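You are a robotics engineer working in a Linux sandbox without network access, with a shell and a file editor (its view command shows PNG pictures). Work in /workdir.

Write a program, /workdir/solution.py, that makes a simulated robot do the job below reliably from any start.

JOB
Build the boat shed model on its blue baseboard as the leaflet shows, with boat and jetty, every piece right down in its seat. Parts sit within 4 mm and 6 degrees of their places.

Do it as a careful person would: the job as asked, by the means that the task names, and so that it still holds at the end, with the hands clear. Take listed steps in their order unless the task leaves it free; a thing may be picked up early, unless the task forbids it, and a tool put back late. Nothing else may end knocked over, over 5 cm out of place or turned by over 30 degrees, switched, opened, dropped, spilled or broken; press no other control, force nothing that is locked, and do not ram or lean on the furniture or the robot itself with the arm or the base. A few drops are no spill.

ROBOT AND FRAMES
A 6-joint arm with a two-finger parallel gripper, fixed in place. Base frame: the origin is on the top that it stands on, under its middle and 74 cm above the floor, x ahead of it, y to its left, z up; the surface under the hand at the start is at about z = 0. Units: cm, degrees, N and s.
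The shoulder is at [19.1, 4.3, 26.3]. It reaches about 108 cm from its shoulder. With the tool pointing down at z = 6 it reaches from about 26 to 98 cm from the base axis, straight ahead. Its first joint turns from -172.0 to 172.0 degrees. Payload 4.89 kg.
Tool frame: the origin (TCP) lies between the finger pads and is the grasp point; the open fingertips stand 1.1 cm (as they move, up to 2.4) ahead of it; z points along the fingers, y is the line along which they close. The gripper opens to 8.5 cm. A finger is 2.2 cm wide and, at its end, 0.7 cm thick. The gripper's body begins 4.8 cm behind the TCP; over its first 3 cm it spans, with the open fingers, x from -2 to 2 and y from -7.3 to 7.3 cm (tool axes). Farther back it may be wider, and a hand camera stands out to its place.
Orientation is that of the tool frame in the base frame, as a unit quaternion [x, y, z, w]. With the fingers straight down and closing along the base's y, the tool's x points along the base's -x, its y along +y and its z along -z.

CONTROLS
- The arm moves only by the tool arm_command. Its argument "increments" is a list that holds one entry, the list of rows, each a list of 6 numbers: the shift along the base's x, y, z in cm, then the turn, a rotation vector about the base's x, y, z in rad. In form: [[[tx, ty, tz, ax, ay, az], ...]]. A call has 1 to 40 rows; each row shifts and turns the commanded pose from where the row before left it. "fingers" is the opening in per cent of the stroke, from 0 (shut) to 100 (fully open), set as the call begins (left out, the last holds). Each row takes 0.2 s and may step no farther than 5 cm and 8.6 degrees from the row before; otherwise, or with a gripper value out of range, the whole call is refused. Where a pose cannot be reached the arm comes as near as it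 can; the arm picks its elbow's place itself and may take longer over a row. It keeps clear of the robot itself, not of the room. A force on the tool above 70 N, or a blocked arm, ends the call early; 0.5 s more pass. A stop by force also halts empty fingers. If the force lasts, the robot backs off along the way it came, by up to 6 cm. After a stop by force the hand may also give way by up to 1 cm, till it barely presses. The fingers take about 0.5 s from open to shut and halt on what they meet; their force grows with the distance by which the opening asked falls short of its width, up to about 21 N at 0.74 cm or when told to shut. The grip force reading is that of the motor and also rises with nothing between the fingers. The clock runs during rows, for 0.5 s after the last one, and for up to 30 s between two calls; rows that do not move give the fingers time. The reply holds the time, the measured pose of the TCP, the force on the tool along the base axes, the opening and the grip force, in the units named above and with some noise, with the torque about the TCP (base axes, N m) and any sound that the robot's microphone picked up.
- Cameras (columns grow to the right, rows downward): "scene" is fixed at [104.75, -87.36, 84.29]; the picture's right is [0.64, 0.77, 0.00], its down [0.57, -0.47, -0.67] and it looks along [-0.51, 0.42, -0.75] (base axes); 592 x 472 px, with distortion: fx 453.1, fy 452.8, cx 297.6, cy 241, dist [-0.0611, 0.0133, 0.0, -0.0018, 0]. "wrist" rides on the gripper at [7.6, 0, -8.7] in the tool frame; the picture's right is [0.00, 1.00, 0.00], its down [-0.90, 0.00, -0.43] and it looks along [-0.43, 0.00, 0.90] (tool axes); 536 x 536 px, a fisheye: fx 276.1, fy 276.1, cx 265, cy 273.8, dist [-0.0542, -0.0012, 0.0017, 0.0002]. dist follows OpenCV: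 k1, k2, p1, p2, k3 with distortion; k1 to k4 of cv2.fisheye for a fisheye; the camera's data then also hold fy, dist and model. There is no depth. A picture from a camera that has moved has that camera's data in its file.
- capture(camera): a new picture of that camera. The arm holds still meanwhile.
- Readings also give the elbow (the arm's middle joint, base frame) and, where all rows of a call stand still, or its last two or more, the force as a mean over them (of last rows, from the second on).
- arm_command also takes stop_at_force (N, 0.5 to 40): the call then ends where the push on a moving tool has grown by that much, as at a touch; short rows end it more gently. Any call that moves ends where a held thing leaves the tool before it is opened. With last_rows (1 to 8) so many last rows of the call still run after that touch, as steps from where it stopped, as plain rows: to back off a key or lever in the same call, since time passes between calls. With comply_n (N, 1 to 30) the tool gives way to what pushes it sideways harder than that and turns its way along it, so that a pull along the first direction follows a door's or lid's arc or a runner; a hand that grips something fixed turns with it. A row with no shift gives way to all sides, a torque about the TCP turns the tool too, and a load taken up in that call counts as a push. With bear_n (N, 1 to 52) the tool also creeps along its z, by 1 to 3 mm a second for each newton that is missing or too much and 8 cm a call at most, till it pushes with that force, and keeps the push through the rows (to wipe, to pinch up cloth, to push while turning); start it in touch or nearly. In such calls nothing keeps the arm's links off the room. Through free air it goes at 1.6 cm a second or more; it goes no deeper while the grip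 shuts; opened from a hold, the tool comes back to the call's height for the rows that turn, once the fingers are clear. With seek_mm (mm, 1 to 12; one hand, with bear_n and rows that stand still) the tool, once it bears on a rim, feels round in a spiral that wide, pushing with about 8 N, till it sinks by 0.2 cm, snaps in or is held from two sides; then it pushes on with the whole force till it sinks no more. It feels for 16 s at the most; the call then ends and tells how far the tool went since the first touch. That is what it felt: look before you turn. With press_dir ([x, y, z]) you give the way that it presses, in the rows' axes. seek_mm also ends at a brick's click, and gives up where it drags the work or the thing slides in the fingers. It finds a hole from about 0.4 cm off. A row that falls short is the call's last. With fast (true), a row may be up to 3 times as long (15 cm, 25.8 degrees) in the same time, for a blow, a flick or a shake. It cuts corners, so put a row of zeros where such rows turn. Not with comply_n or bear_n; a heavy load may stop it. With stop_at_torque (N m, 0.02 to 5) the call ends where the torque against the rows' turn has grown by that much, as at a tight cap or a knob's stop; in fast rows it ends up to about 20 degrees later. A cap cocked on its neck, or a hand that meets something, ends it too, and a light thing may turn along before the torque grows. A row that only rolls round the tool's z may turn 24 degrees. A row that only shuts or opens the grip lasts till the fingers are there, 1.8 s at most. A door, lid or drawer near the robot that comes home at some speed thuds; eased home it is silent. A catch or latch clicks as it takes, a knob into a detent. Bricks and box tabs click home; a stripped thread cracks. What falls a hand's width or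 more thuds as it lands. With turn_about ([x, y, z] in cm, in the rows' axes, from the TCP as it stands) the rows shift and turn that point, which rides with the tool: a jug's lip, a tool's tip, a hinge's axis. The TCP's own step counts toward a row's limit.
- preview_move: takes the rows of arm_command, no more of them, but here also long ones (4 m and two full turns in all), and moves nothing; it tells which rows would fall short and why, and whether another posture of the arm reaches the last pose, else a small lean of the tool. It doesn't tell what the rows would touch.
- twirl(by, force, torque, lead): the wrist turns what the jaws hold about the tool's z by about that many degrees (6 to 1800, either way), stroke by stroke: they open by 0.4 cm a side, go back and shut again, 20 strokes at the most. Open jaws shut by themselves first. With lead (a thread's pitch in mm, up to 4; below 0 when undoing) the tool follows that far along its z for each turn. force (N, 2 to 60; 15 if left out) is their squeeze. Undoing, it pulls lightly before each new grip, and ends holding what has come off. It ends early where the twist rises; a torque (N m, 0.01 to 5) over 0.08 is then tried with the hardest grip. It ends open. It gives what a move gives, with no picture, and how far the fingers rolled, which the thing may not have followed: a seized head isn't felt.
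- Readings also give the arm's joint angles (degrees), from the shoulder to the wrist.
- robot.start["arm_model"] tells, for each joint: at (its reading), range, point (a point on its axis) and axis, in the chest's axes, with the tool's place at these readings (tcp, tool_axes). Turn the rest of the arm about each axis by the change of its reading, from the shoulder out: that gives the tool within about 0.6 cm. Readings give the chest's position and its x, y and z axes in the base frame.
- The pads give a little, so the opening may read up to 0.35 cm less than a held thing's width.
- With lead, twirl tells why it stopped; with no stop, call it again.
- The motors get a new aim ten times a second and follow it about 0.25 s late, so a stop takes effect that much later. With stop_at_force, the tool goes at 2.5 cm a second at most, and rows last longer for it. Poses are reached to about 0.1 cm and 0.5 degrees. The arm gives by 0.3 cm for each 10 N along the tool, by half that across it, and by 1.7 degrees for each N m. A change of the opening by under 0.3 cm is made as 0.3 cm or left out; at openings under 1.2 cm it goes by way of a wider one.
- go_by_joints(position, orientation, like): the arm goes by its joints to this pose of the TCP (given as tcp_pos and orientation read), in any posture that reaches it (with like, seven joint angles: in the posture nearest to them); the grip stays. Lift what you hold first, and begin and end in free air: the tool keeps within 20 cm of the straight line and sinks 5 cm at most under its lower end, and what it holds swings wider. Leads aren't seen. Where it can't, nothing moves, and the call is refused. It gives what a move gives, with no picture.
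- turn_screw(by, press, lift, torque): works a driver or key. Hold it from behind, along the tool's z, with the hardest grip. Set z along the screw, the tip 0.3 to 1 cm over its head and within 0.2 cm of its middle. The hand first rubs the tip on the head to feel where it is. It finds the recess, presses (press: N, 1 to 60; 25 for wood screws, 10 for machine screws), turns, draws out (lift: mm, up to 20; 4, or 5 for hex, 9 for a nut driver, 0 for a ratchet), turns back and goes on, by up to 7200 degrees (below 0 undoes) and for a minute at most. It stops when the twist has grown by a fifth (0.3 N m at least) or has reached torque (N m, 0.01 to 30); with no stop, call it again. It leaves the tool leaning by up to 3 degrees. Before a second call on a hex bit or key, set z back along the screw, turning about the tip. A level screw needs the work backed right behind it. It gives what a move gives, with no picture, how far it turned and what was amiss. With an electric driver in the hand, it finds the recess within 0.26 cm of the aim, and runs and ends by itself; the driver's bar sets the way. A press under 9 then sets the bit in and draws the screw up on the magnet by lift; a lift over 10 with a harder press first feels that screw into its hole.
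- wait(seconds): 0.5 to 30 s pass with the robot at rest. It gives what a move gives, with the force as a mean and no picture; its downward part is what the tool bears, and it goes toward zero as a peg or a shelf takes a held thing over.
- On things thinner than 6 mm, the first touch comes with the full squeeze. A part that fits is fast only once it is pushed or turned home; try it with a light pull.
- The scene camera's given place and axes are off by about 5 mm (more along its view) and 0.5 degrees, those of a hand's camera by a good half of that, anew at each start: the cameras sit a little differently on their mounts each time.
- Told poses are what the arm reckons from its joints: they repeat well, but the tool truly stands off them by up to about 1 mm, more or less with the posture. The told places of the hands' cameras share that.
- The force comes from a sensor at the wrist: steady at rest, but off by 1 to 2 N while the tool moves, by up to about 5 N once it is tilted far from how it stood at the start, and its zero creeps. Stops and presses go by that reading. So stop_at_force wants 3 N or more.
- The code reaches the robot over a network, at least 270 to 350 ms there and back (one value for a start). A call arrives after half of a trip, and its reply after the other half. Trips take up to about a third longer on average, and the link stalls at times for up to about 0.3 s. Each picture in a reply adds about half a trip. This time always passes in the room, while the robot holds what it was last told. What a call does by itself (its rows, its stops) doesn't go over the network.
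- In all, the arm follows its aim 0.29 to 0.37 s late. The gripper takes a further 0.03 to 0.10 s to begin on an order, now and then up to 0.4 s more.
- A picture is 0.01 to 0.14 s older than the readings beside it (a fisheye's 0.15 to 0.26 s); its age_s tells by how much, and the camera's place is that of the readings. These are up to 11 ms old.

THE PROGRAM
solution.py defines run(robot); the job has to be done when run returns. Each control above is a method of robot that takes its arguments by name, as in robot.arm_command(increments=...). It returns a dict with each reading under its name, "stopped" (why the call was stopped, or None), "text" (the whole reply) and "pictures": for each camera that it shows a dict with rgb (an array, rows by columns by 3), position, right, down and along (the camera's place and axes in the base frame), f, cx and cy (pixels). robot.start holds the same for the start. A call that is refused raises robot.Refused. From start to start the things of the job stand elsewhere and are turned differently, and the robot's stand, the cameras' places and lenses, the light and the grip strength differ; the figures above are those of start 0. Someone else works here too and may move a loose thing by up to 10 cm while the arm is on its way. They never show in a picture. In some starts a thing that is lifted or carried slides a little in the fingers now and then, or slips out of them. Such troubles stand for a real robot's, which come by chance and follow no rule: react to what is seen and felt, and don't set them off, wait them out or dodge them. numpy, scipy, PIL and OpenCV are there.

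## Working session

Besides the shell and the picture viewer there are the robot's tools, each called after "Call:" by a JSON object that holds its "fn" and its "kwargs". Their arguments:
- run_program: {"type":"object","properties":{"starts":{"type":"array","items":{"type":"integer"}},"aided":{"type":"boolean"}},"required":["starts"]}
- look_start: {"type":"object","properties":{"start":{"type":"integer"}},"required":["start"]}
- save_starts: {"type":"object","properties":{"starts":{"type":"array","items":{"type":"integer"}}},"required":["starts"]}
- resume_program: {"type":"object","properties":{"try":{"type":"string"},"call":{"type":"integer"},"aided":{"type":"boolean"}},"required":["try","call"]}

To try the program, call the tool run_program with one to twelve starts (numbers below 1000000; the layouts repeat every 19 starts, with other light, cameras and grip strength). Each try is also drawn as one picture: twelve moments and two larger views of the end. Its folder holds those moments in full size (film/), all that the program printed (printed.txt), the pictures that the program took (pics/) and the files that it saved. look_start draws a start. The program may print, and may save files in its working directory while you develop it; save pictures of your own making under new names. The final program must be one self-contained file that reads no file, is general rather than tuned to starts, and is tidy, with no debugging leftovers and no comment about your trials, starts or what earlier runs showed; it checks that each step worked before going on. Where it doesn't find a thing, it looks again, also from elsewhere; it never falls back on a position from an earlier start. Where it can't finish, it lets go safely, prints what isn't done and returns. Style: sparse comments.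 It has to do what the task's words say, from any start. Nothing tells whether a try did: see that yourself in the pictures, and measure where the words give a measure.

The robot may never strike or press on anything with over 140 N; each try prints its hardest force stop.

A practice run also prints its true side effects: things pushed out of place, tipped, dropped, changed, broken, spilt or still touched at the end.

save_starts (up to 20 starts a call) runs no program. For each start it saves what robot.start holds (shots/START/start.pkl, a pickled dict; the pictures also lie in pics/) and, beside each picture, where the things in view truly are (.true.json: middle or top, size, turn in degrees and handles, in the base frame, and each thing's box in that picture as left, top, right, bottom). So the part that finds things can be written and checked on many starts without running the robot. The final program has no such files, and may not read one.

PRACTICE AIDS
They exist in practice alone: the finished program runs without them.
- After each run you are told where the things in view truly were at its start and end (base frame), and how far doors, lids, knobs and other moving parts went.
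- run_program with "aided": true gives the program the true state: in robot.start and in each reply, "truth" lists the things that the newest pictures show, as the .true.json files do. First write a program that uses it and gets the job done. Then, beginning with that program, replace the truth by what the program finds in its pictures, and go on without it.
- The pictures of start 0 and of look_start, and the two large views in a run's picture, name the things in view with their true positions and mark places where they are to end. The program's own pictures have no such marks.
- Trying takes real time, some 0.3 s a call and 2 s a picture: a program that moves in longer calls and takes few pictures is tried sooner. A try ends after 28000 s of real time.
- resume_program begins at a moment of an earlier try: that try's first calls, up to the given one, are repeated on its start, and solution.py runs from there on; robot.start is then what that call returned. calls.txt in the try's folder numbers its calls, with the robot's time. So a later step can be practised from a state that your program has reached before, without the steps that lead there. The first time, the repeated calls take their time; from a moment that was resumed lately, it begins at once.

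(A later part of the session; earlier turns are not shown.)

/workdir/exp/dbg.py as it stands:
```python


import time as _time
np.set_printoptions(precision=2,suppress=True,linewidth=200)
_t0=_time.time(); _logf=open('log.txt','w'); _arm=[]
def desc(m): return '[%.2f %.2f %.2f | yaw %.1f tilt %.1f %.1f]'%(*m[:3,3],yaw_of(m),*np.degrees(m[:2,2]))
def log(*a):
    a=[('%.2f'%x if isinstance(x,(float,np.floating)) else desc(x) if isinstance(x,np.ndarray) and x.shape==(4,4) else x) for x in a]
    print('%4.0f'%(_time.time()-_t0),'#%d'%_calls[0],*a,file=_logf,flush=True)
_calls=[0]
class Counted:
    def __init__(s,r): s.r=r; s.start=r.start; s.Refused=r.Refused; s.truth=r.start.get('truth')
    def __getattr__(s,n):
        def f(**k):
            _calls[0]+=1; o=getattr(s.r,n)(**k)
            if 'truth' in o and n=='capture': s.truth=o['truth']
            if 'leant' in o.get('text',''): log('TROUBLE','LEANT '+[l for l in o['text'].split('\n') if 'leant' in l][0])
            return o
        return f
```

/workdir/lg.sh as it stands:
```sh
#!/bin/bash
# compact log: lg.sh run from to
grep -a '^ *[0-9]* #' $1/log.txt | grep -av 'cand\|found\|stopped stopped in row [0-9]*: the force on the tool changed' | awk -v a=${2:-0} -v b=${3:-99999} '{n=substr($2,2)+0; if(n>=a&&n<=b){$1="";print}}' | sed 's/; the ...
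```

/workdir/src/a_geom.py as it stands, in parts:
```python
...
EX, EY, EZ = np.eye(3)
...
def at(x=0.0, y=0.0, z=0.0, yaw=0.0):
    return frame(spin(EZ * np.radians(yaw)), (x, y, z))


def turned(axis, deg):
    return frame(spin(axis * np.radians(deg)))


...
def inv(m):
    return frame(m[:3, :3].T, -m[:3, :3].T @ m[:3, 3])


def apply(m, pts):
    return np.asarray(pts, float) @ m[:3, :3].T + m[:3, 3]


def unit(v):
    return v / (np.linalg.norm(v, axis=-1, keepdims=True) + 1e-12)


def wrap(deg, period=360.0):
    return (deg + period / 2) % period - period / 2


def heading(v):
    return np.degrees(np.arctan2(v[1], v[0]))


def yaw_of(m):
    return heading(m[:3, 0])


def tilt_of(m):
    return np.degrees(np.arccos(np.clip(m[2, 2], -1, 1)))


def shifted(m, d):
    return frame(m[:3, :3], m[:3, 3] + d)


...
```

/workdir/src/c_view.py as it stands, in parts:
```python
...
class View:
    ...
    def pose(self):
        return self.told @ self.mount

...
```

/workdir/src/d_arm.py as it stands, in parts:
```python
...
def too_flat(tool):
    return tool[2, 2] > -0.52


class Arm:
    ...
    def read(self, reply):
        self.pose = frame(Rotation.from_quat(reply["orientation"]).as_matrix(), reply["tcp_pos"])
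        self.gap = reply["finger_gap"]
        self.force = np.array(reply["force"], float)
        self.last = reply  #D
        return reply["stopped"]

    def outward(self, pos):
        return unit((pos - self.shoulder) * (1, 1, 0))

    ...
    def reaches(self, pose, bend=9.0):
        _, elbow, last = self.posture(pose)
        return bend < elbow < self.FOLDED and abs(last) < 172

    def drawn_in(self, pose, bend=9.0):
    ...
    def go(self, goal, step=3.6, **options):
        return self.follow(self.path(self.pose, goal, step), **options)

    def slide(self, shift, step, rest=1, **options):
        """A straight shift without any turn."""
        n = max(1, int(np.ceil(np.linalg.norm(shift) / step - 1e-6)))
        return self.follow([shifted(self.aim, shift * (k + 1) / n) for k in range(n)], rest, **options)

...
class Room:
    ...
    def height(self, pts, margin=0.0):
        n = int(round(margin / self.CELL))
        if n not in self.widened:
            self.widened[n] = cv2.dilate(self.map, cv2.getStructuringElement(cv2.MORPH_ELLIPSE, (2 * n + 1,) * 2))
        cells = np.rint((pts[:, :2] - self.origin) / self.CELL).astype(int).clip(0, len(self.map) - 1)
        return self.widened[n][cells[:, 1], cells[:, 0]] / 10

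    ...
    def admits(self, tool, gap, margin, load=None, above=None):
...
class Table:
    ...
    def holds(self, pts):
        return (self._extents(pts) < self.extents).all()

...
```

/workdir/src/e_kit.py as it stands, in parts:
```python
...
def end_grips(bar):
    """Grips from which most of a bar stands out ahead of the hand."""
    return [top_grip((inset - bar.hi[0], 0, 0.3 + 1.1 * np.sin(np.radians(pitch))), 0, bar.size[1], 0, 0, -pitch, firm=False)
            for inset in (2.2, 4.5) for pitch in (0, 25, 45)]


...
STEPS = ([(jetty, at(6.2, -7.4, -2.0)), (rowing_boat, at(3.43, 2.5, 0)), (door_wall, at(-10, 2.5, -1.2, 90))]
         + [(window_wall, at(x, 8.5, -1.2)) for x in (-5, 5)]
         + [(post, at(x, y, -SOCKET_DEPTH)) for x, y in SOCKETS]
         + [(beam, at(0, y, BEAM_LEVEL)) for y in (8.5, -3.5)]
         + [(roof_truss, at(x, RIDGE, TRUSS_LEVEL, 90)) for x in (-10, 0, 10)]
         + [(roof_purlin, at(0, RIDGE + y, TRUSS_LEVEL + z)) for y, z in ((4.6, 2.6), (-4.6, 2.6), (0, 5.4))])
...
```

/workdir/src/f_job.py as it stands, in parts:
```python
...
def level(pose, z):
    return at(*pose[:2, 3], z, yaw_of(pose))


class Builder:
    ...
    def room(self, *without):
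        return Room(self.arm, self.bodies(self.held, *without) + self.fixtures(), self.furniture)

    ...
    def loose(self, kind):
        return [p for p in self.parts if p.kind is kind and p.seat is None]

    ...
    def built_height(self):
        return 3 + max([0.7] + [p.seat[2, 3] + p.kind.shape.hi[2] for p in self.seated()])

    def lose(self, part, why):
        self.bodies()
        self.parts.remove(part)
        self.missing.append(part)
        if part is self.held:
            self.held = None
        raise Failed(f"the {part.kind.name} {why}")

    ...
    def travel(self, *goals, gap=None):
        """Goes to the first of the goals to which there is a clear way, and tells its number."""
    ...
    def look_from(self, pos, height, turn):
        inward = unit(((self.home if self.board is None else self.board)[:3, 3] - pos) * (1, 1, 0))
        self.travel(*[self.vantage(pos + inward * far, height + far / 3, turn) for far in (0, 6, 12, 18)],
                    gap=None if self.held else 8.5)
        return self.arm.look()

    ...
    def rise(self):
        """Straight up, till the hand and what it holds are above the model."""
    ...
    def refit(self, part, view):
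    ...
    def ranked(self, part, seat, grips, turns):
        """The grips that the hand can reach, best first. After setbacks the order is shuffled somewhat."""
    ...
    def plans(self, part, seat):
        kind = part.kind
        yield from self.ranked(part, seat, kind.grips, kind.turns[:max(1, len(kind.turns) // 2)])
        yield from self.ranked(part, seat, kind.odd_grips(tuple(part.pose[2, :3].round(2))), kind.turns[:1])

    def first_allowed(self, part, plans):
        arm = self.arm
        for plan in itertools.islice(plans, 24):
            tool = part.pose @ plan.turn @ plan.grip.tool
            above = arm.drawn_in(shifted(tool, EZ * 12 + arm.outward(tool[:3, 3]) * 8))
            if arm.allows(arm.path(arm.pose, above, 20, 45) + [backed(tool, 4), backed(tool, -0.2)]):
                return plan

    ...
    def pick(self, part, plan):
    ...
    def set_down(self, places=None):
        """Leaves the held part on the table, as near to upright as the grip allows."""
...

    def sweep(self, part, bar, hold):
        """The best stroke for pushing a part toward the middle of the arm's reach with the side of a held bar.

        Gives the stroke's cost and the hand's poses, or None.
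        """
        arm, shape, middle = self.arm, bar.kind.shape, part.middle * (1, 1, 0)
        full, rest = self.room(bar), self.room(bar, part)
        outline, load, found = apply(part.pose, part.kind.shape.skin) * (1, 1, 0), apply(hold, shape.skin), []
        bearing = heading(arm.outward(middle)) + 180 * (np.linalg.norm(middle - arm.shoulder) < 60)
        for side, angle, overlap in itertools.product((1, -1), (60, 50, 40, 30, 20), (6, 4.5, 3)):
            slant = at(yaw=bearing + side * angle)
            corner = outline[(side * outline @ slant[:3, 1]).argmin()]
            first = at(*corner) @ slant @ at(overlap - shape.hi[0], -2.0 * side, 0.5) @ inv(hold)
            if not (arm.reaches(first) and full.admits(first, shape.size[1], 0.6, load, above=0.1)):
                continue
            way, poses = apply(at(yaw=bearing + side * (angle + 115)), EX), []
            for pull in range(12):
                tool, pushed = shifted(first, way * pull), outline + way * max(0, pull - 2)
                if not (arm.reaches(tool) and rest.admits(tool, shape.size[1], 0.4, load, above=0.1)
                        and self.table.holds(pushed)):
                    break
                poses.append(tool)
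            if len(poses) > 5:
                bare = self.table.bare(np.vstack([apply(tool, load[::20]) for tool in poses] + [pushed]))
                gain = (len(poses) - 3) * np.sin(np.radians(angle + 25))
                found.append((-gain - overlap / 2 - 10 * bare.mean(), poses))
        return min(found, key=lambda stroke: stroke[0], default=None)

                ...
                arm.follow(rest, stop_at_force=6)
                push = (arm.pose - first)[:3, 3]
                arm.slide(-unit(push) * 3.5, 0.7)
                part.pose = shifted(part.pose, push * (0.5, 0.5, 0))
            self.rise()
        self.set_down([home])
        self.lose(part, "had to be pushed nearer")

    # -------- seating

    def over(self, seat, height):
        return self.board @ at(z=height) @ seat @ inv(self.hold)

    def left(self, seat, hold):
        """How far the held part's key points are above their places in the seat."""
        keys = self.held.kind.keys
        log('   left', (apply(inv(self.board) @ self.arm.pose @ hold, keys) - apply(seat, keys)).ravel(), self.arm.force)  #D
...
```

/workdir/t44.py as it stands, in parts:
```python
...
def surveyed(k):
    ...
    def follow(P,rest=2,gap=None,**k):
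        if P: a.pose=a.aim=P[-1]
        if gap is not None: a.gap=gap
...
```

```bash
cd /workdir && ./lg.sh runs/027_start74 0 270 150 | grep -v 'hold\|left\|board\|truth-est\|measured\|places'; grep -a 'found' runs/027_start74/log.txt
```

```text
 #16 refit jetty [0.01 -0.02 0.01 | yaw -0.1 tilt 0.0 -0.0] 0.87 229 [1. 0.8 0.97 0.86 0.98 0.82]
 #17 plan beam ((np.float64(-9.600000000000001), 0, np.float64(0.7648800879147695)), 0, -25, 0.0, 0.0) 3.10 False
 #21 refit beam [0.02 0.06 -0.01 | yaw -0.2 tilt 0.1 -0.0] 1.00 238 [1. 1. 1. 1. 1. 1.]
 #24 gripped 1.79 [0. 1.2 0.1] [0.01 0.01 0.04 | yaw -0.2 tilt 0.2 -0.1]
 #31 staged [-0.04 0.07 0.06 | yaw 0.0 tilt 0.1 -0.1] [45.05 -38.14 0.00 | yaw -52.9 tilt 0.0 0.0] stopped in row 17: the force on the tool changed by
 #33 TROUBLE the jetty had to be pushed nearer
 #51 refit jetty [0.03 -0.01 0.01 | yaw -0.1 tilt 0.0 -0.0] 0.89 229 [1. 0.82 0.98 0.9 0.99 0.87]
 #52 plan beam ((np.float64(-9.600000000000001), 0, np.float64(0.7648800879147695)), 0, -25, 0.0, 0.0) 3.10 False
 #56 refit beam [0.03 0.03 0.02 | yaw -0.2 tilt -0.0 -0.0] 1.00 238 [1. 1. 1. 1. 1. 1.]
 #59 gripped 1.79 [0.3 0.1 0.9] [0.03 0.01 -0.02 | yaw 0.1 tilt -0.1 -0.3]
 #66 staged [-0.04 0.06 0.04 | yaw 0.0 tilt -0.0 -0.2] [45.11 -38.08 0.00 | yaw -53.1 tilt 0.0 0.0] stopped in row 18: the force on the tool changed b
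 #68 TROUBLE the jetty had to be pushed nearer
 #86 refit jetty [0.00 0.00 0.00 | yaw -0.2 tilt -0.0 0.0] 0.89 229 [1. 0.82 0.98 0.89 0.99 0.85]
 #87 plan beam ((np.float64(-9.600000000000001), 0, np.float64(0.7648800879147695)), 0, -25, 0.0, 0.0) 3.10 False
 #91 refit beam [-0.03 0.02 0.01 | yaw -0.2 tilt -0.0 0.0] 1.00 238 [1. 1. 1. 1. 1. 1.]
 #94 gripped 1.79 [-0.4 0.8 0.3] [0.00 -0.04 -0.03 | yaw -0.3 tilt 0.0 -0.4]
 #101 staged [-0.02 -0.01 0.09 | yaw -0.0 tilt -0.1 -0.2] [45.18 -37.95 0.00 | yaw -52.9 tilt 0.0 0.0] stopped in row 17: the force on the tool change
 #103 TROUBLE the jetty had to be pushed nearer
 #121 refit jetty [0.01 0.00 0.00 | yaw -0.1 tilt -0.0 0.0] 0.88 229 [1. 0.81 0.98 0.89 0.99 0.85]
 #122 plan beam ((np.float64(-9.600000000000001), 0, np.float64(0.7648800879147695)), 0, -25, 0.0, 0.0) 3.10 False
 #126 refit beam [-0.02 0.00 0.01 | yaw -0.1 tilt -0.0 0.0] 1.00 238 [1. 1. 1. 1. 1. 1.]
 #129 gripped 1.79 [-0.5 0.1 1.8] [0.01 -0.08 -0.04 | yaw -0.4 tilt -0.2 -0.5]
 #131 rake [80.06 -65.90 3.44 | yaw -80.4 tilt 3.2 -24.0] [72.39 -63.65 3.44 | yaw -80.4 tilt 3.2 -24.0] 8
 #144 staged [-0.03 0.12 0.04 | yaw 0.4 tilt 0.1 -0.4] [45.31 -37.85 0.00 | yaw -52.5 tilt 0.0 0.0] stopped in row 17: the force on the tool changed b
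 #146 TROUBLE the jetty had to be pushed nearer
 #164 refit jetty [-0.00 0.01 0.03 | yaw 0.1 tilt -0.0 0.0] 1.00 228 [1. 1. 1. 1. 1. 1.]
 #164 TROUBLE the jetty lies where the hand cannot take it
 #180 refit jetty [-0.03 0.03 -0.00 | yaw 0.0 tilt -0.0 0.0] 1.00 228 [1. 1. 1. 1. 1. 1.]
 #180 TROUBLE the jetty lies where the hand cannot take it
 #196 refit jetty [-0.02 0.02 0.01 | yaw 0.1 tilt -0.0 0.0] 1.00 228 [1. 1. 1. 1. 1. 1.]
 #196 TROUBLE the jetty lies where the hand cannot take it
 #212 refit jetty [-0.00 0.01 0.01 | yaw 0.1 tilt -0.0 0.0] 1.00 228 [1. 1. 1. 1. 1. 1.]
 #212 TROUBLE the jetty lies where the hand cannot take it
 #228 refit jetty [0.01 0.02 0.02 | yaw 0.1 tilt -0.0 0.0] 1.00 228 [1. 1. 1. 1. 1. 1.]
 #228 TROUBLE the jetty lies where the hand cannot take it
 #241 plan jetty ((-6.2, 0, 3.4), 180, -6, -35, 0) 5.40 False
 #245 refit jetty [-0.06 0.02 0.05 | yaw 0.0 tilt -0.1 0.1] 0.85 333 [0.66 0.88 0.8 0.89 0.71 0.81]
 #248 gripped 3.19 [ 0.4 -0.3 4.3] [-0.06 0.11 -0.03 | yaw -0.6 tilt -0.3 -0.1]
 #255 staged [-0.04 0.09 0.06 | yaw 0.6 tilt -0.1 0.3] [27.75 -70.51 -0.10 | yaw -60.0 tilt 0.0 0.0] stopped in row 18: the force on the tool changed 
 #258 plan jetty ((0, 0, 3.4), 180, -12, 0, 0) 5.40 True
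 #261 refit jetty [-0.11 0.36 0.13 | yaw 1.1 tilt -0.2 0.0] 0.87 184 [0.94 0.72 1. 0.78 0.99 0.56]
 #264 gripped 3.19 [0.2 0.2 1.2] [0.04 0.04 -0.02 | yaw -0.7 tilt -0.1 -0.2]
 #265 insert 0 0.00
  96 #12 found jetty [74.31 -85.31 -0.03 | yaw -166.8 tilt 0.1 -0.1] 0.86
 185 #47 found jetty [74.31 -85.28 -0.01 | yaw -166.8 tilt 0.2 -0.3] 0.83
 270 #82 found jetty [74.30 -85.29 -0.03 | yaw 13.3 tilt 0.1 -0.4] 0.84
 351 #117 found jetty [74.29 -85.28 -0.01 | yaw 13.3 tilt 0.2 -0.4] 0.86
 491 #160 found jetty [69.45 -85.21 -0.02 | yaw 17.7 tilt 0.5 -0.5] 0.83
 528 #176 found jetty [69.48 -85.22 0.00 | yaw 17.7 tilt 0.2 -0.2] 0.81
 565 #192 found jetty [69.49 -85.22 -0.02 | yaw 17.8 tilt 0.2 -0.3] 0.82
 605 #208 found jetty [69.49 -85.23 -0.01 | yaw 17.7 tilt 0.0 -0.0] 0.82
 646 #224 found jetty [69.48 -85.25 -0.04 | yaw 17.8 tilt 0.1 -0.1] 0.84
 684 #240 found jetty [69.47 -85.19 0.02 | yaw 17.7 tilt 0.3 -0.4] 0.83
```

```bash
cd /workdir && python3 - <<'E'
s=open('src/f_job.py').read()
a=s.index("    def sweep(self"); b=s.index("    # -------- seating")
s=s[:a]+'''    def stroke(self, part, bar, hold):
        """The cost and the hand's poses of the best push toward the middle of the arm's reach with a held bar's side."""
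        arm, shape, middle = self.arm, bar.kind.shape, part.middle * (1, 1, 0)
        full, rest = self.room(bar), self.room(bar, part)
        outline, load, found = apply(part.pose, part.kind.shape.skin) * (1, 1, 0), apply(hold, shape.skin), []
        bearing = heading(arm.outward(middle)) + 180 * (np.linalg.norm(middle - arm.shoulder) < 60)
        for side, angle, overlap, roll in itertools.product((1, -1), range(20, 70, 8), (6, 4.5, 3), (0, 15, 30)):
            slant = at(yaw=bearing + side * angle)
            corner = outline[(side * outline @ slant[:3, 1]).argmin()]
            tip = at(*corner) @ slant @ at(overlap, -2.0 * side) @ turned(EY, roll / 6) @ turned(EX, -side * roll)
            first = tip @ at(-shape.hi[0]) @ inv(hold)
            first = shifted(first, EZ * (0.5 - apply(first, load)[:, 2].min()))
            if too_flat(first) or not (arm.reaches(first, 14) and full.admits(first, shape.size[1], 0.6, load, above=0.2)):
                continue
            way, poses = apply(at(yaw=bearing + side * (angle + 110)), EX), []
            for pull in range(11):
                tool, pushed = shifted(first, way * pull), outline + way * max(0, pull - 2)
                if not (arm.reaches(tool) and rest.admits(tool, shape.size[1], 0.4, load, above=0.2)
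                        and self.table.holds(pushed)):
                    break
                poses.append(tool)
            if len(poses) > 4:
                bare = self.table.bare(np.vstack([apply(tool, load[::20]) for tool in poses] + [pushed]))
                gain = (len(poses) - 3) * np.sin(np.radians(angle + 10))
                found.append((roll / 20 - gain - overlap / 3 - 5 * bare.mean(), poses))
        return min(found, key=lambda stroke: stroke[0], default=(0, None))

    def rake_for(self, part):
        """A beam or purlin that lies on the table, a plan for taking it by one end, and the stroke to make with it."""
        for bar in self.loose(beam) + self.loose(roof_purlin):
            if bar is not part and tilt_of(bar.pose) < 2 and bar.pose[2, 3] < 0.5:
                strokes = {}
                for grip in end_grips(bar.kind.shape):
                    grip.cost, strokes[grip] = self.stroke(part, bar, inv(grip.tool))
                grips = sorted(filter(strokes.get, strokes), key=lambda g: g.cost)
                plan = self.first_allowed(bar, self.ranked(bar, None, grips, bar.kind.turns))
                if plan:
                    return bar, plan, strokes[plan.grip]
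        self.lose(part, "lies where the hand cannot take it")

    def rake(self, part):
        arm = self.arm
        self.refit(part, self.look_from(part.middle, max(16, self.built_height() + 4), 150))
        bar, plan, (first, *rest) = self.rake_for(part)
        self.pick(bar, plan)
        home = level(arm.pose @ self.hold, 0)
        log('rake', first @ self.hold, rest[-1] @ self.hold, len(rest))  #D
        self.travel(arm.drawn_in(shifted(first, EZ * 5)))
        if not arm.go(first, 0.4, stop_at_force=5):
            arm.follow(rest, stop_at_force=6)
            push = (arm.pose - first)[:3, 3] * (1, 1, 0)
            arm.slide(-unit(push) * min(3.5, np.linalg.norm(push)), 0.7)
            part.pose = shifted(part.pose, push / 2)
        self.rise()
        self.set_down([home])
        self.lose(part, "had to be pushed nearer")

'''+s[b:]
open('src/f_job.py','w').write(s)
E
cat > t66.py <<'E'
from t44 import *
dev.log=lambda *a:None
rng=np.random.default_rng(int(sys.argv[1]))
for k in map(int,sys.argv[2:]):
    b=surveyed(k); a=b.arm
    for kind,seat in STEPS[:2]:
        j=b.loose(kind)[0]; p0=j.pose; r0=np.linalg.norm((j.middle-a.shoulder)[:2])
        print(k,kind.name,'r0 %.0f'%r0,flush=True)
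        if r0>93:
          for n in range(4):
            d=apply(at(yaw=rng.uniform(-60,60)),a.outward(j.middle))*rng.uniform(7,10); j.pose=shifted(p0,d)@at(yaw=rng.uniform(-15,15))
            if b.room(j).height(apply(j.pose,kind.shape.skin),1).any(): continue
            out=[]; t=time.time()
            for it in range(5):
                r=np.linalg.norm((j.middle-a.shoulder)[:2]); out.append('r%.0f/%.0f'%(r,wrap(yaw_of(j.pose)-heading(a.outward(j.middle)),180)))
                if b.first_allowed(j,b.plans(j,seat)): out.append('GRIP'); break
                try: bar,plan,S=b.rake_for(j)
                except Failed: b.parts.append(j); out.append('STUCK'); break
                B=S[0]@inv(plan.grip.tool); way=unit((S[-1]-S[0])[:3,3]); nrm=unit(B[:3,1]*(1,1,0)); nrm*=np.sign(nrm@way)
                out.append('[%s p%d a%.0f roll%.0f n%d]'%(bar.kind.name,plan.grip.desc[2],wrap(yaw_of(B)-heading(a.outward(j.middle))),tilt_of(B),len(S)))
                j.pose=shifted(j.pose,unit(nrm+way)*(len(S)-3.5))
            print('   ',' '.join(out),'%.0fs'%(time.time()-t),flush=True); j.pose=p0
        b.parts.remove(j)
E
export OMP_NUM_THREADS=1; timeout 560 python3 t66.py 1 0 1 2 3 4 5 6 7 8 9 2>&1 | grep -v '^leaflet' > tmp/a.txt & timeout 560 python3 t66.py 2 10 11 12 13 14 15 16 17 18 2>&1 | grep -v '^leaflet' > tmp/b.txt; wait; cat tmp/a.txt tmp/b.txt
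```

```text
0 jetty r0 97
    r107/31 GRIP 0s
    r102/36 GRIP 1s
    r103/41 GRIP 0s
0 boat r0 96
    r105/86 [beam p-25 a36 roll0 n11] r99/83 [beam p-25 a60 roll15 n10] r93/81 [beam p-25 a-68 roll30 n5] r92/82 STUCK 17s
    r103/87 [beam p-25 a44 roll0 n11] r97/85 GRIP 4s
    r102/-80 [beam p0 a68 roll30 n11] r95/-81 GRIP 4s
    r104/-74 [beam p-25 a52 roll15 n11] r97/-76 GRIP 3s
1 jetty r0 104
    r109/-50 [beam p-25 a-44 roll0 n11] r103/-47 GRIP 5s
    r111/-31 [beam p-25 a-36 roll30 n10] r106/-29 GRIP 2s
    r111/-43 [beam p-25 a-36 roll0 n7] r109/-42 GRIP 3s
    r111/-37 [beam p-25 a-36 roll0 n5] r110/-36 [beam p-25 a-44 roll30 n11] r104/-34 GRIP 5s
1 boat r0 100
    r105/12 GRIP 0s
    r106/24 GRIP 0s
    r108/19 GRIP 0s
    r108/17 [beam p-25 a36 roll15 n11] r103/14 GRIP 2s
2 jetty r0 98
    r105/-86 [beam p-25 a-60 roll30 n11] r98/-85 GRIP 5s
    r104/-88 GRIP 1s
    r104/-82 GRIP 1s
    r105/81 GRIP 1s
2 boat r0 98
    r104/-7 GRIP 0s
    r107/-22 GRIP 0s
    r106/-2 GRIP 0s
    r102/-17 GRIP 0s
3 jetty r0 102
    r108/45 GRIP 1s
    r107/62 [beam p-25 a-52 roll30 n11] r101/64 GRIP 4s
    r110/47 STUCK 4s
    r110/39 [beam p-25 a-44 roll30 n11] r104/41 GRIP 3s
3 boat r0 98
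    r104/72 [beam p-25 a60 roll15 n10] r98/71 GRIP 3s
    r105/63 [beam p-25 a60 roll15 n11] r97/61 GRIP 4s
    r105/61 [beam p-25 a52 roll15 n10] r99/59 GRIP 3s
    r102/67 [beam p-25 a60 roll15 n11] r95/65 GRIP 4s
4 jetty r0 102
    r108/1 GRIP 0s
    r110/-3 GRIP 0s
    r108/8 GRIP 0s
    r110/-6 GRIP 0s
4 boat r0 98
    r102/63 GRIP 0s
    r103/85 [beam p0 a60 roll30 n11] r96/83 GRIP 3s
    r105/68 [beam p-25 a60 roll15 n11] r98/67 GRIP 3s
    r107/73 [beam p-25 a52 roll15 n11] r101/71 GRIP 3s
5 jetty r0 97
    r106/-72 GRIP 1s
    r105/-81 GRIP 1s
    r102/-82 GRIP 1s
    r104/-74 GRIP 1s
5 boat r0 103
    r109/-85 [beam p0 a-52 roll30 n10] r103/-84 [beam p0 a52 roll15 n11] r96/-86 GRIP 5s
    r111/-80 [beam p0 a-28 roll30 n8] r108/-78 [beam p0 a44 roll30 n11] r102/-80 [beam p0 a68 roll30 n11] r95/-81 GRIP 9s
    r111/76 [beam p-25 a44 roll15 n11] r105/73 [beam p0 a52 roll15 n10] r99/71 GRIP 6s
    r111/79 [beam p0 a36 roll30 n11] r105/76 [beam p0 a44 roll15 n10] r100/74 [beam p0 a-68 roll30 n11] r93/75 GRIP 7s
6 jetty r0 96
    r106/-89 [beam p-25 a-44 roll15 n11] r100/-87 GRIP 5s
    r104/84 GRIP 1s
    r101/87 GRIP 1s
    r102/-79 GRIP 1s
6 boat r0 95
    r102/28 GRIP 0s
    r102/44 GRIP 0s
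    r104/32 GRIP 0s
    r103/48 GRIP 0s
7 jetty r0 104
    r113/-13 [beam p-25 a-28 roll30 n11] r108/-10 GRIP 2s
    r113/-26 [beam p-25 a-28 roll30 n11] r108/-23 GRIP 2s
    r113/-37 [beam p-25 a-36 roll0 n11] r107/-34 GRIP 4s
    r114/-30 [beam p-25 a-28 roll0 n9] r111/-28 [beam p-25 a-28 roll15 n11] r107/-25 GRIP 5s
7 boat r0 104
    r112/-73 [beam p-25 a36 roll15 n11] r106/-76 [beam p-25 a60 roll30 n11] r99/-77 [beam p-25 a-68 roll30 n11] r92/-76 GRIP 9s
    r109/-71 [beam p-25 a52 roll30 n11] r102/-73 [beam p-25 a60 roll15 n11] r95/-74 GRIP 6s
    r108/-55 [beam p-25 a52 roll30 n11] r102/-57 GRIP 3s
    r113/-59 [beam p-25 a36 roll30 n11] r108/-62 [beam p-25 a52 roll30 n11] r101/-64 GRIP 5s
8 jetty r0 95
    r104/33 GRIP 0s
    r103/46 GRIP 0s
    r101/51 GRIP 0s
    r104/50 GRIP 0s
8 boat r0 89
9 jetty r0 99
    r106/78 STUCK 5s
    r107/79 [beam p-25 a-28 roll0 n11] r102/82 GRIP 6s
9 boat r0 105
    r109/18 [beam p-25 a-44 roll30 n10] r104/20 GRIP 1s
    r112/22 [beam p-25 a-28 roll30 n11] r108/25 [beam p-25 a-52 roll30 n10] r102/27 GRIP 2s
    r112/2 [beam p-25 a-36 roll30 n11] r106/4 GRIP 1s
    r112/-3 [beam p-25 a-20 roll15 n10] r109/-0 [beam p-25 a-36 roll30 n11] r104/2 GRIP 2s
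10 jetty r0 96
    r103/15 GRIP 1s
    r102/14 GRIP 1s
    r102/-1 GRIP 0s
    r104/-9 GRIP 0s
10 boat r0 101
    r110/65 [beam p0 a36 roll15 n11] r104/62 [beam p0 a-52 roll30 n9] r99/63 GRIP 6s
    r110/71 [beam p0 a28 roll15 n5] r109/70 [beam p0 a36 roll15 n7] r107/69 [beam p0 a-44 roll30 n8] r103/70 [beam p0 a52 roll15 n9] r98/69 GRIP 11s
    r108/63 [beam p0 a36 roll15 n11] r103/60 [beam p0 a-60 roll30 n9] r98/61 GRIP 6s
    r110/75 [beam p0 a28 roll15 n8] r108/73 [beam p0 a44 roll15 n10] r102/71 [beam p0 a-68 roll30 n11] r95/71 GRIP 9s
11 jetty r0 102
    r111/-60 [beam p-25 a-44 roll15 n11] r105/-58 GRIP 5s
    r109/-74 [beam p-25 a-44 roll15 n11] r103/-72 GRIP 6s
    r110/-53 [beam p-25 a-52 roll15 n11] r104/-51 GRIP 4s
    r109/-67 [beam p-25 a-60 roll30 n11] r102/-66 GRIP 6s
11 boat r0 103
    r112/4 [beam p-25 a-36 roll30 n11] r107/6 GRIP 1s
    r113/-3 [beam p-25 a-28 roll30 n7] r111/-2 [beam p-25 a-20 roll0 n5] r110/-1 [beam p-25 a-44 roll30 n9] r105/1 GRIP 3s
    r110/-4 [beam p-25 a-36 roll30 n11] r105/-1 GRIP 1s
    r111/-14 [beam p-25 a-36 roll15 n9] r107/-12 GRIP 1s
12 jetty r0 106
    r111/-50 [beam p-25 a-44 roll15 n11] r105/-48 GRIP 4s
    r116/-49 [beam p-25 a-36 roll15 n11] r110/-46 [beam p-25 a-44 roll0 n11] r104/-43 GRIP 7s
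    r116/-55 [beam p-25 a-44 roll30 n11] r109/-53 [beam p-25 a-52 roll15 n11] r103/-51 GRIP 7s
    r113/-70 [beam p-25 a-36 roll15 n11] r108/-68 [beam p-25 a-52 roll15 n11] r101/-66 GRIP 10s
12 boat r0 97
    r103/-84 [beam p-25 a60 roll15 n11] r96/-85 GRIP 4s
    r102/-77 [beam p-25 a60 roll15 n11] r95/-78 GRIP 3s
    r103/-87 [beam p-25 a60 roll15 n11] r96/-88 GRIP 4s
    r105/-78 [beam p-25 a52 roll15 n10] r100/-79 [beam p-25 a-68 roll15 n11] r92/-78 GRIP 7s
13 jetty r0 97
    r105/-9 GRIP 0s
    r107/-19 GRIP 0s
    r105/-26 GRIP 0s
    r106/0 GRIP 0s
13 boat r0 103
    r108/-83 [beam p-25 a52 roll30 n11] r101/-85 [beam p-25 a60 roll15 n11] r94/-86 GRIP 7s
    r109/-87 [beam p-25 a-60 roll30 n11] r102/-86 [beam p-25 a68 roll30 n11] r95/-87 GRIP 6s
    r108/-81 [beam p-25 a-60 roll30 n11] r101/-79 [beam p-25 a-68 roll30 n11] r94/-79 GRIP 7s
    r108/-72 [beam p-25 a52 roll30 n11] r102/-74 [beam p-25 a52 roll15 n11] r95/-76 GRIP 6s
14 jetty r0 102
    r109/23 GRIP 0s
    r109/30 GRIP 0s
    r110/45 [beam p-25 a-28 roll15 n11] r105/48 GRIP 3s
    r106/22 GRIP 0s
14 boat r0 101
    r110/-32 [beam p-25 a-36 roll15 n11] r105/-29 [beam p-25 a44 roll15 n11] r99/-31 GRIP 3s
    r108/-10 [beam p-25 a-52 roll30 n9] r103/-9 GRIP 2s
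    r108/-13 [beam p-25 a-52 roll30 n10] r102/-11 GRIP 1s
    r107/-10 [beam p-25 a52 roll30 n11] r100/-12 GRIP 2s
15 jetty r0 101
    r106/40 GRIP 0s
    r109/44 [purlin p-45 a-28 roll0 n11] r105/47 GRIP 6s
    r108/39 GRIP 1s
    r111/38 [purlin p-45 a-36 roll15 n11] r105/40 GRIP 5s
15 boat r0 98
    r103/-29 GRIP 0s
    r108/-47 [beam p0 a-44 roll30 n9] r103/-45 GRIP 2s
    r106/-49 [beam p0 a-44 roll30 n8] r103/-48 GRIP 2s
    r104/-27 GRIP 0s
16 jetty r0 95
    r101/-76 GRIP 1s
    r100/-87 GRIP 1s
16 boat r0 103
    r112/-90 [beam p-25 a-44 roll30 n11] r106/-87 [beam p-25 a52 roll15 n11] r99/-89 [beam p-25 a-68 roll30 n11] r92/-89 [beam p-25 a-68 roll30 n5] r91/-88 STUCK 13s
    r112/76 [beam p-25 a44 roll15 n10] r107/74 [beam p-25 a-52 roll30 n11] r100/76 [beam p-25 a-60 roll15 n11] r93/78 GRIP 6s
    r110/-89 [beam p-25 a44 roll15 n11] r104/89 [beam p-25 a60 roll15 n11] r97/87 GRIP 6s
    r109/89 [beam p-25 a-52 roll30 n11] r102/-89 [beam p-25 a-60 roll15 n11] r95/-87 GRIP 5s
17 jetty r0 100
    r105/53 GRIP 1s
    r108/69 [beam p-25 a-44 roll30 n11] r102/72 GRIP 4s
    r105/61 GRIP 1s
    r108/75 [beam p-25 a-36 roll15 n11] r103/78 GRIP 4s
17 boat r0 102
    r110/-41 [beam p-25 a36 roll30 n11] r105/-43 [beam p-25 a44 roll15 n11] r99/-46 GRIP 3s
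    r108/-14 [beam p-25 a-28 roll30 n11] r103/-11 GRIP 2s
    r106/-21 [beam p-25 a44 roll15 n11] r100/-24 GRIP 2s
    r111/-36 [beam p-25 a44 roll30 n11] r105/-38 [beam p-25 a44 roll15 n11] r99/-41 GRIP 4s
18 jetty r0 97
    r104/32 GRIP 0s
    r104/51 GRIP 0s
    r105/60 GRIP 1s
    r105/45 GRIP 0s
18 boat r0 97
    r103/65 [beam p0 a-44 roll30 n11] r97/67 GRIP 1s
    r104/62 [beam p0 a44 roll15 n11] r98/60 GRIP 3s
    r101/73 [beam p0 a60 roll15 n11] r94/71 GRIP 3s
    r103/55 [beam p0 a44 roll15 n11] r97/52 GRIP 2s
```

```bash
cd /workdir; ls; wc -l src/*.py; cat build.sh; cp -r src src_bak6
```

```text
__pycache__
build.sh
cam.py
crop.py
dev.py
exp
grid.py
hv.py
kin.py
lg.sh
lib0.py
mkres.py
mont.py
pics
pl.py
pl2.py
runs
shots
solution.py
src
src_bak1
src_bak2
src_bak3
src_bak4
src_bak5
st.py
start0
t1.py
t10.py
t11.py
t12.py
t13.py
t14.py
t15.py
t16.py
t17.py
t18.py
t19.py
t2.py
t20.py
t21.py
t22.py
t23.py
t24.py
t25.py
t26.py
t27.py
t28.py
t29.py
t3.py
t30.py
t31.py
t32.py
t33.py
t34.py
t35.py
t36.py
t37.py
t38.py
t39.py
t4.py
t40.py
t41.py
t42.py
t43.py
t44.py
t45.py
t46.py
t47.py
t48.py
t49.py
t5.py
t50.py
t51.py
t52.py
t53.py
t54.py
t55.py
t6.py
t60.py
t61.py
t62.py
t63.py
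t64.py
t65.py
t66.py
t7.py
t8.py
t9.py
tmp
  201 src/a_geom.py
   87 src/b_parts.py
  370 src/c_view.py
  271 src/d_arm.py
  192 src/e_kit.py
  758 src/f_job.py
 1879 total
#!/bin/bash
# ./build.sh [exp files] : dev build with logging ; ./build.sh final : stripped build
cd /workdir
if [ "$1" = final ]; then cat src/*.py | grep -v '#D$' > solution.py; else cat src/*.py exp/dbg.py $@ > solution.py; fi
python3 -m py_compile solution.py
```

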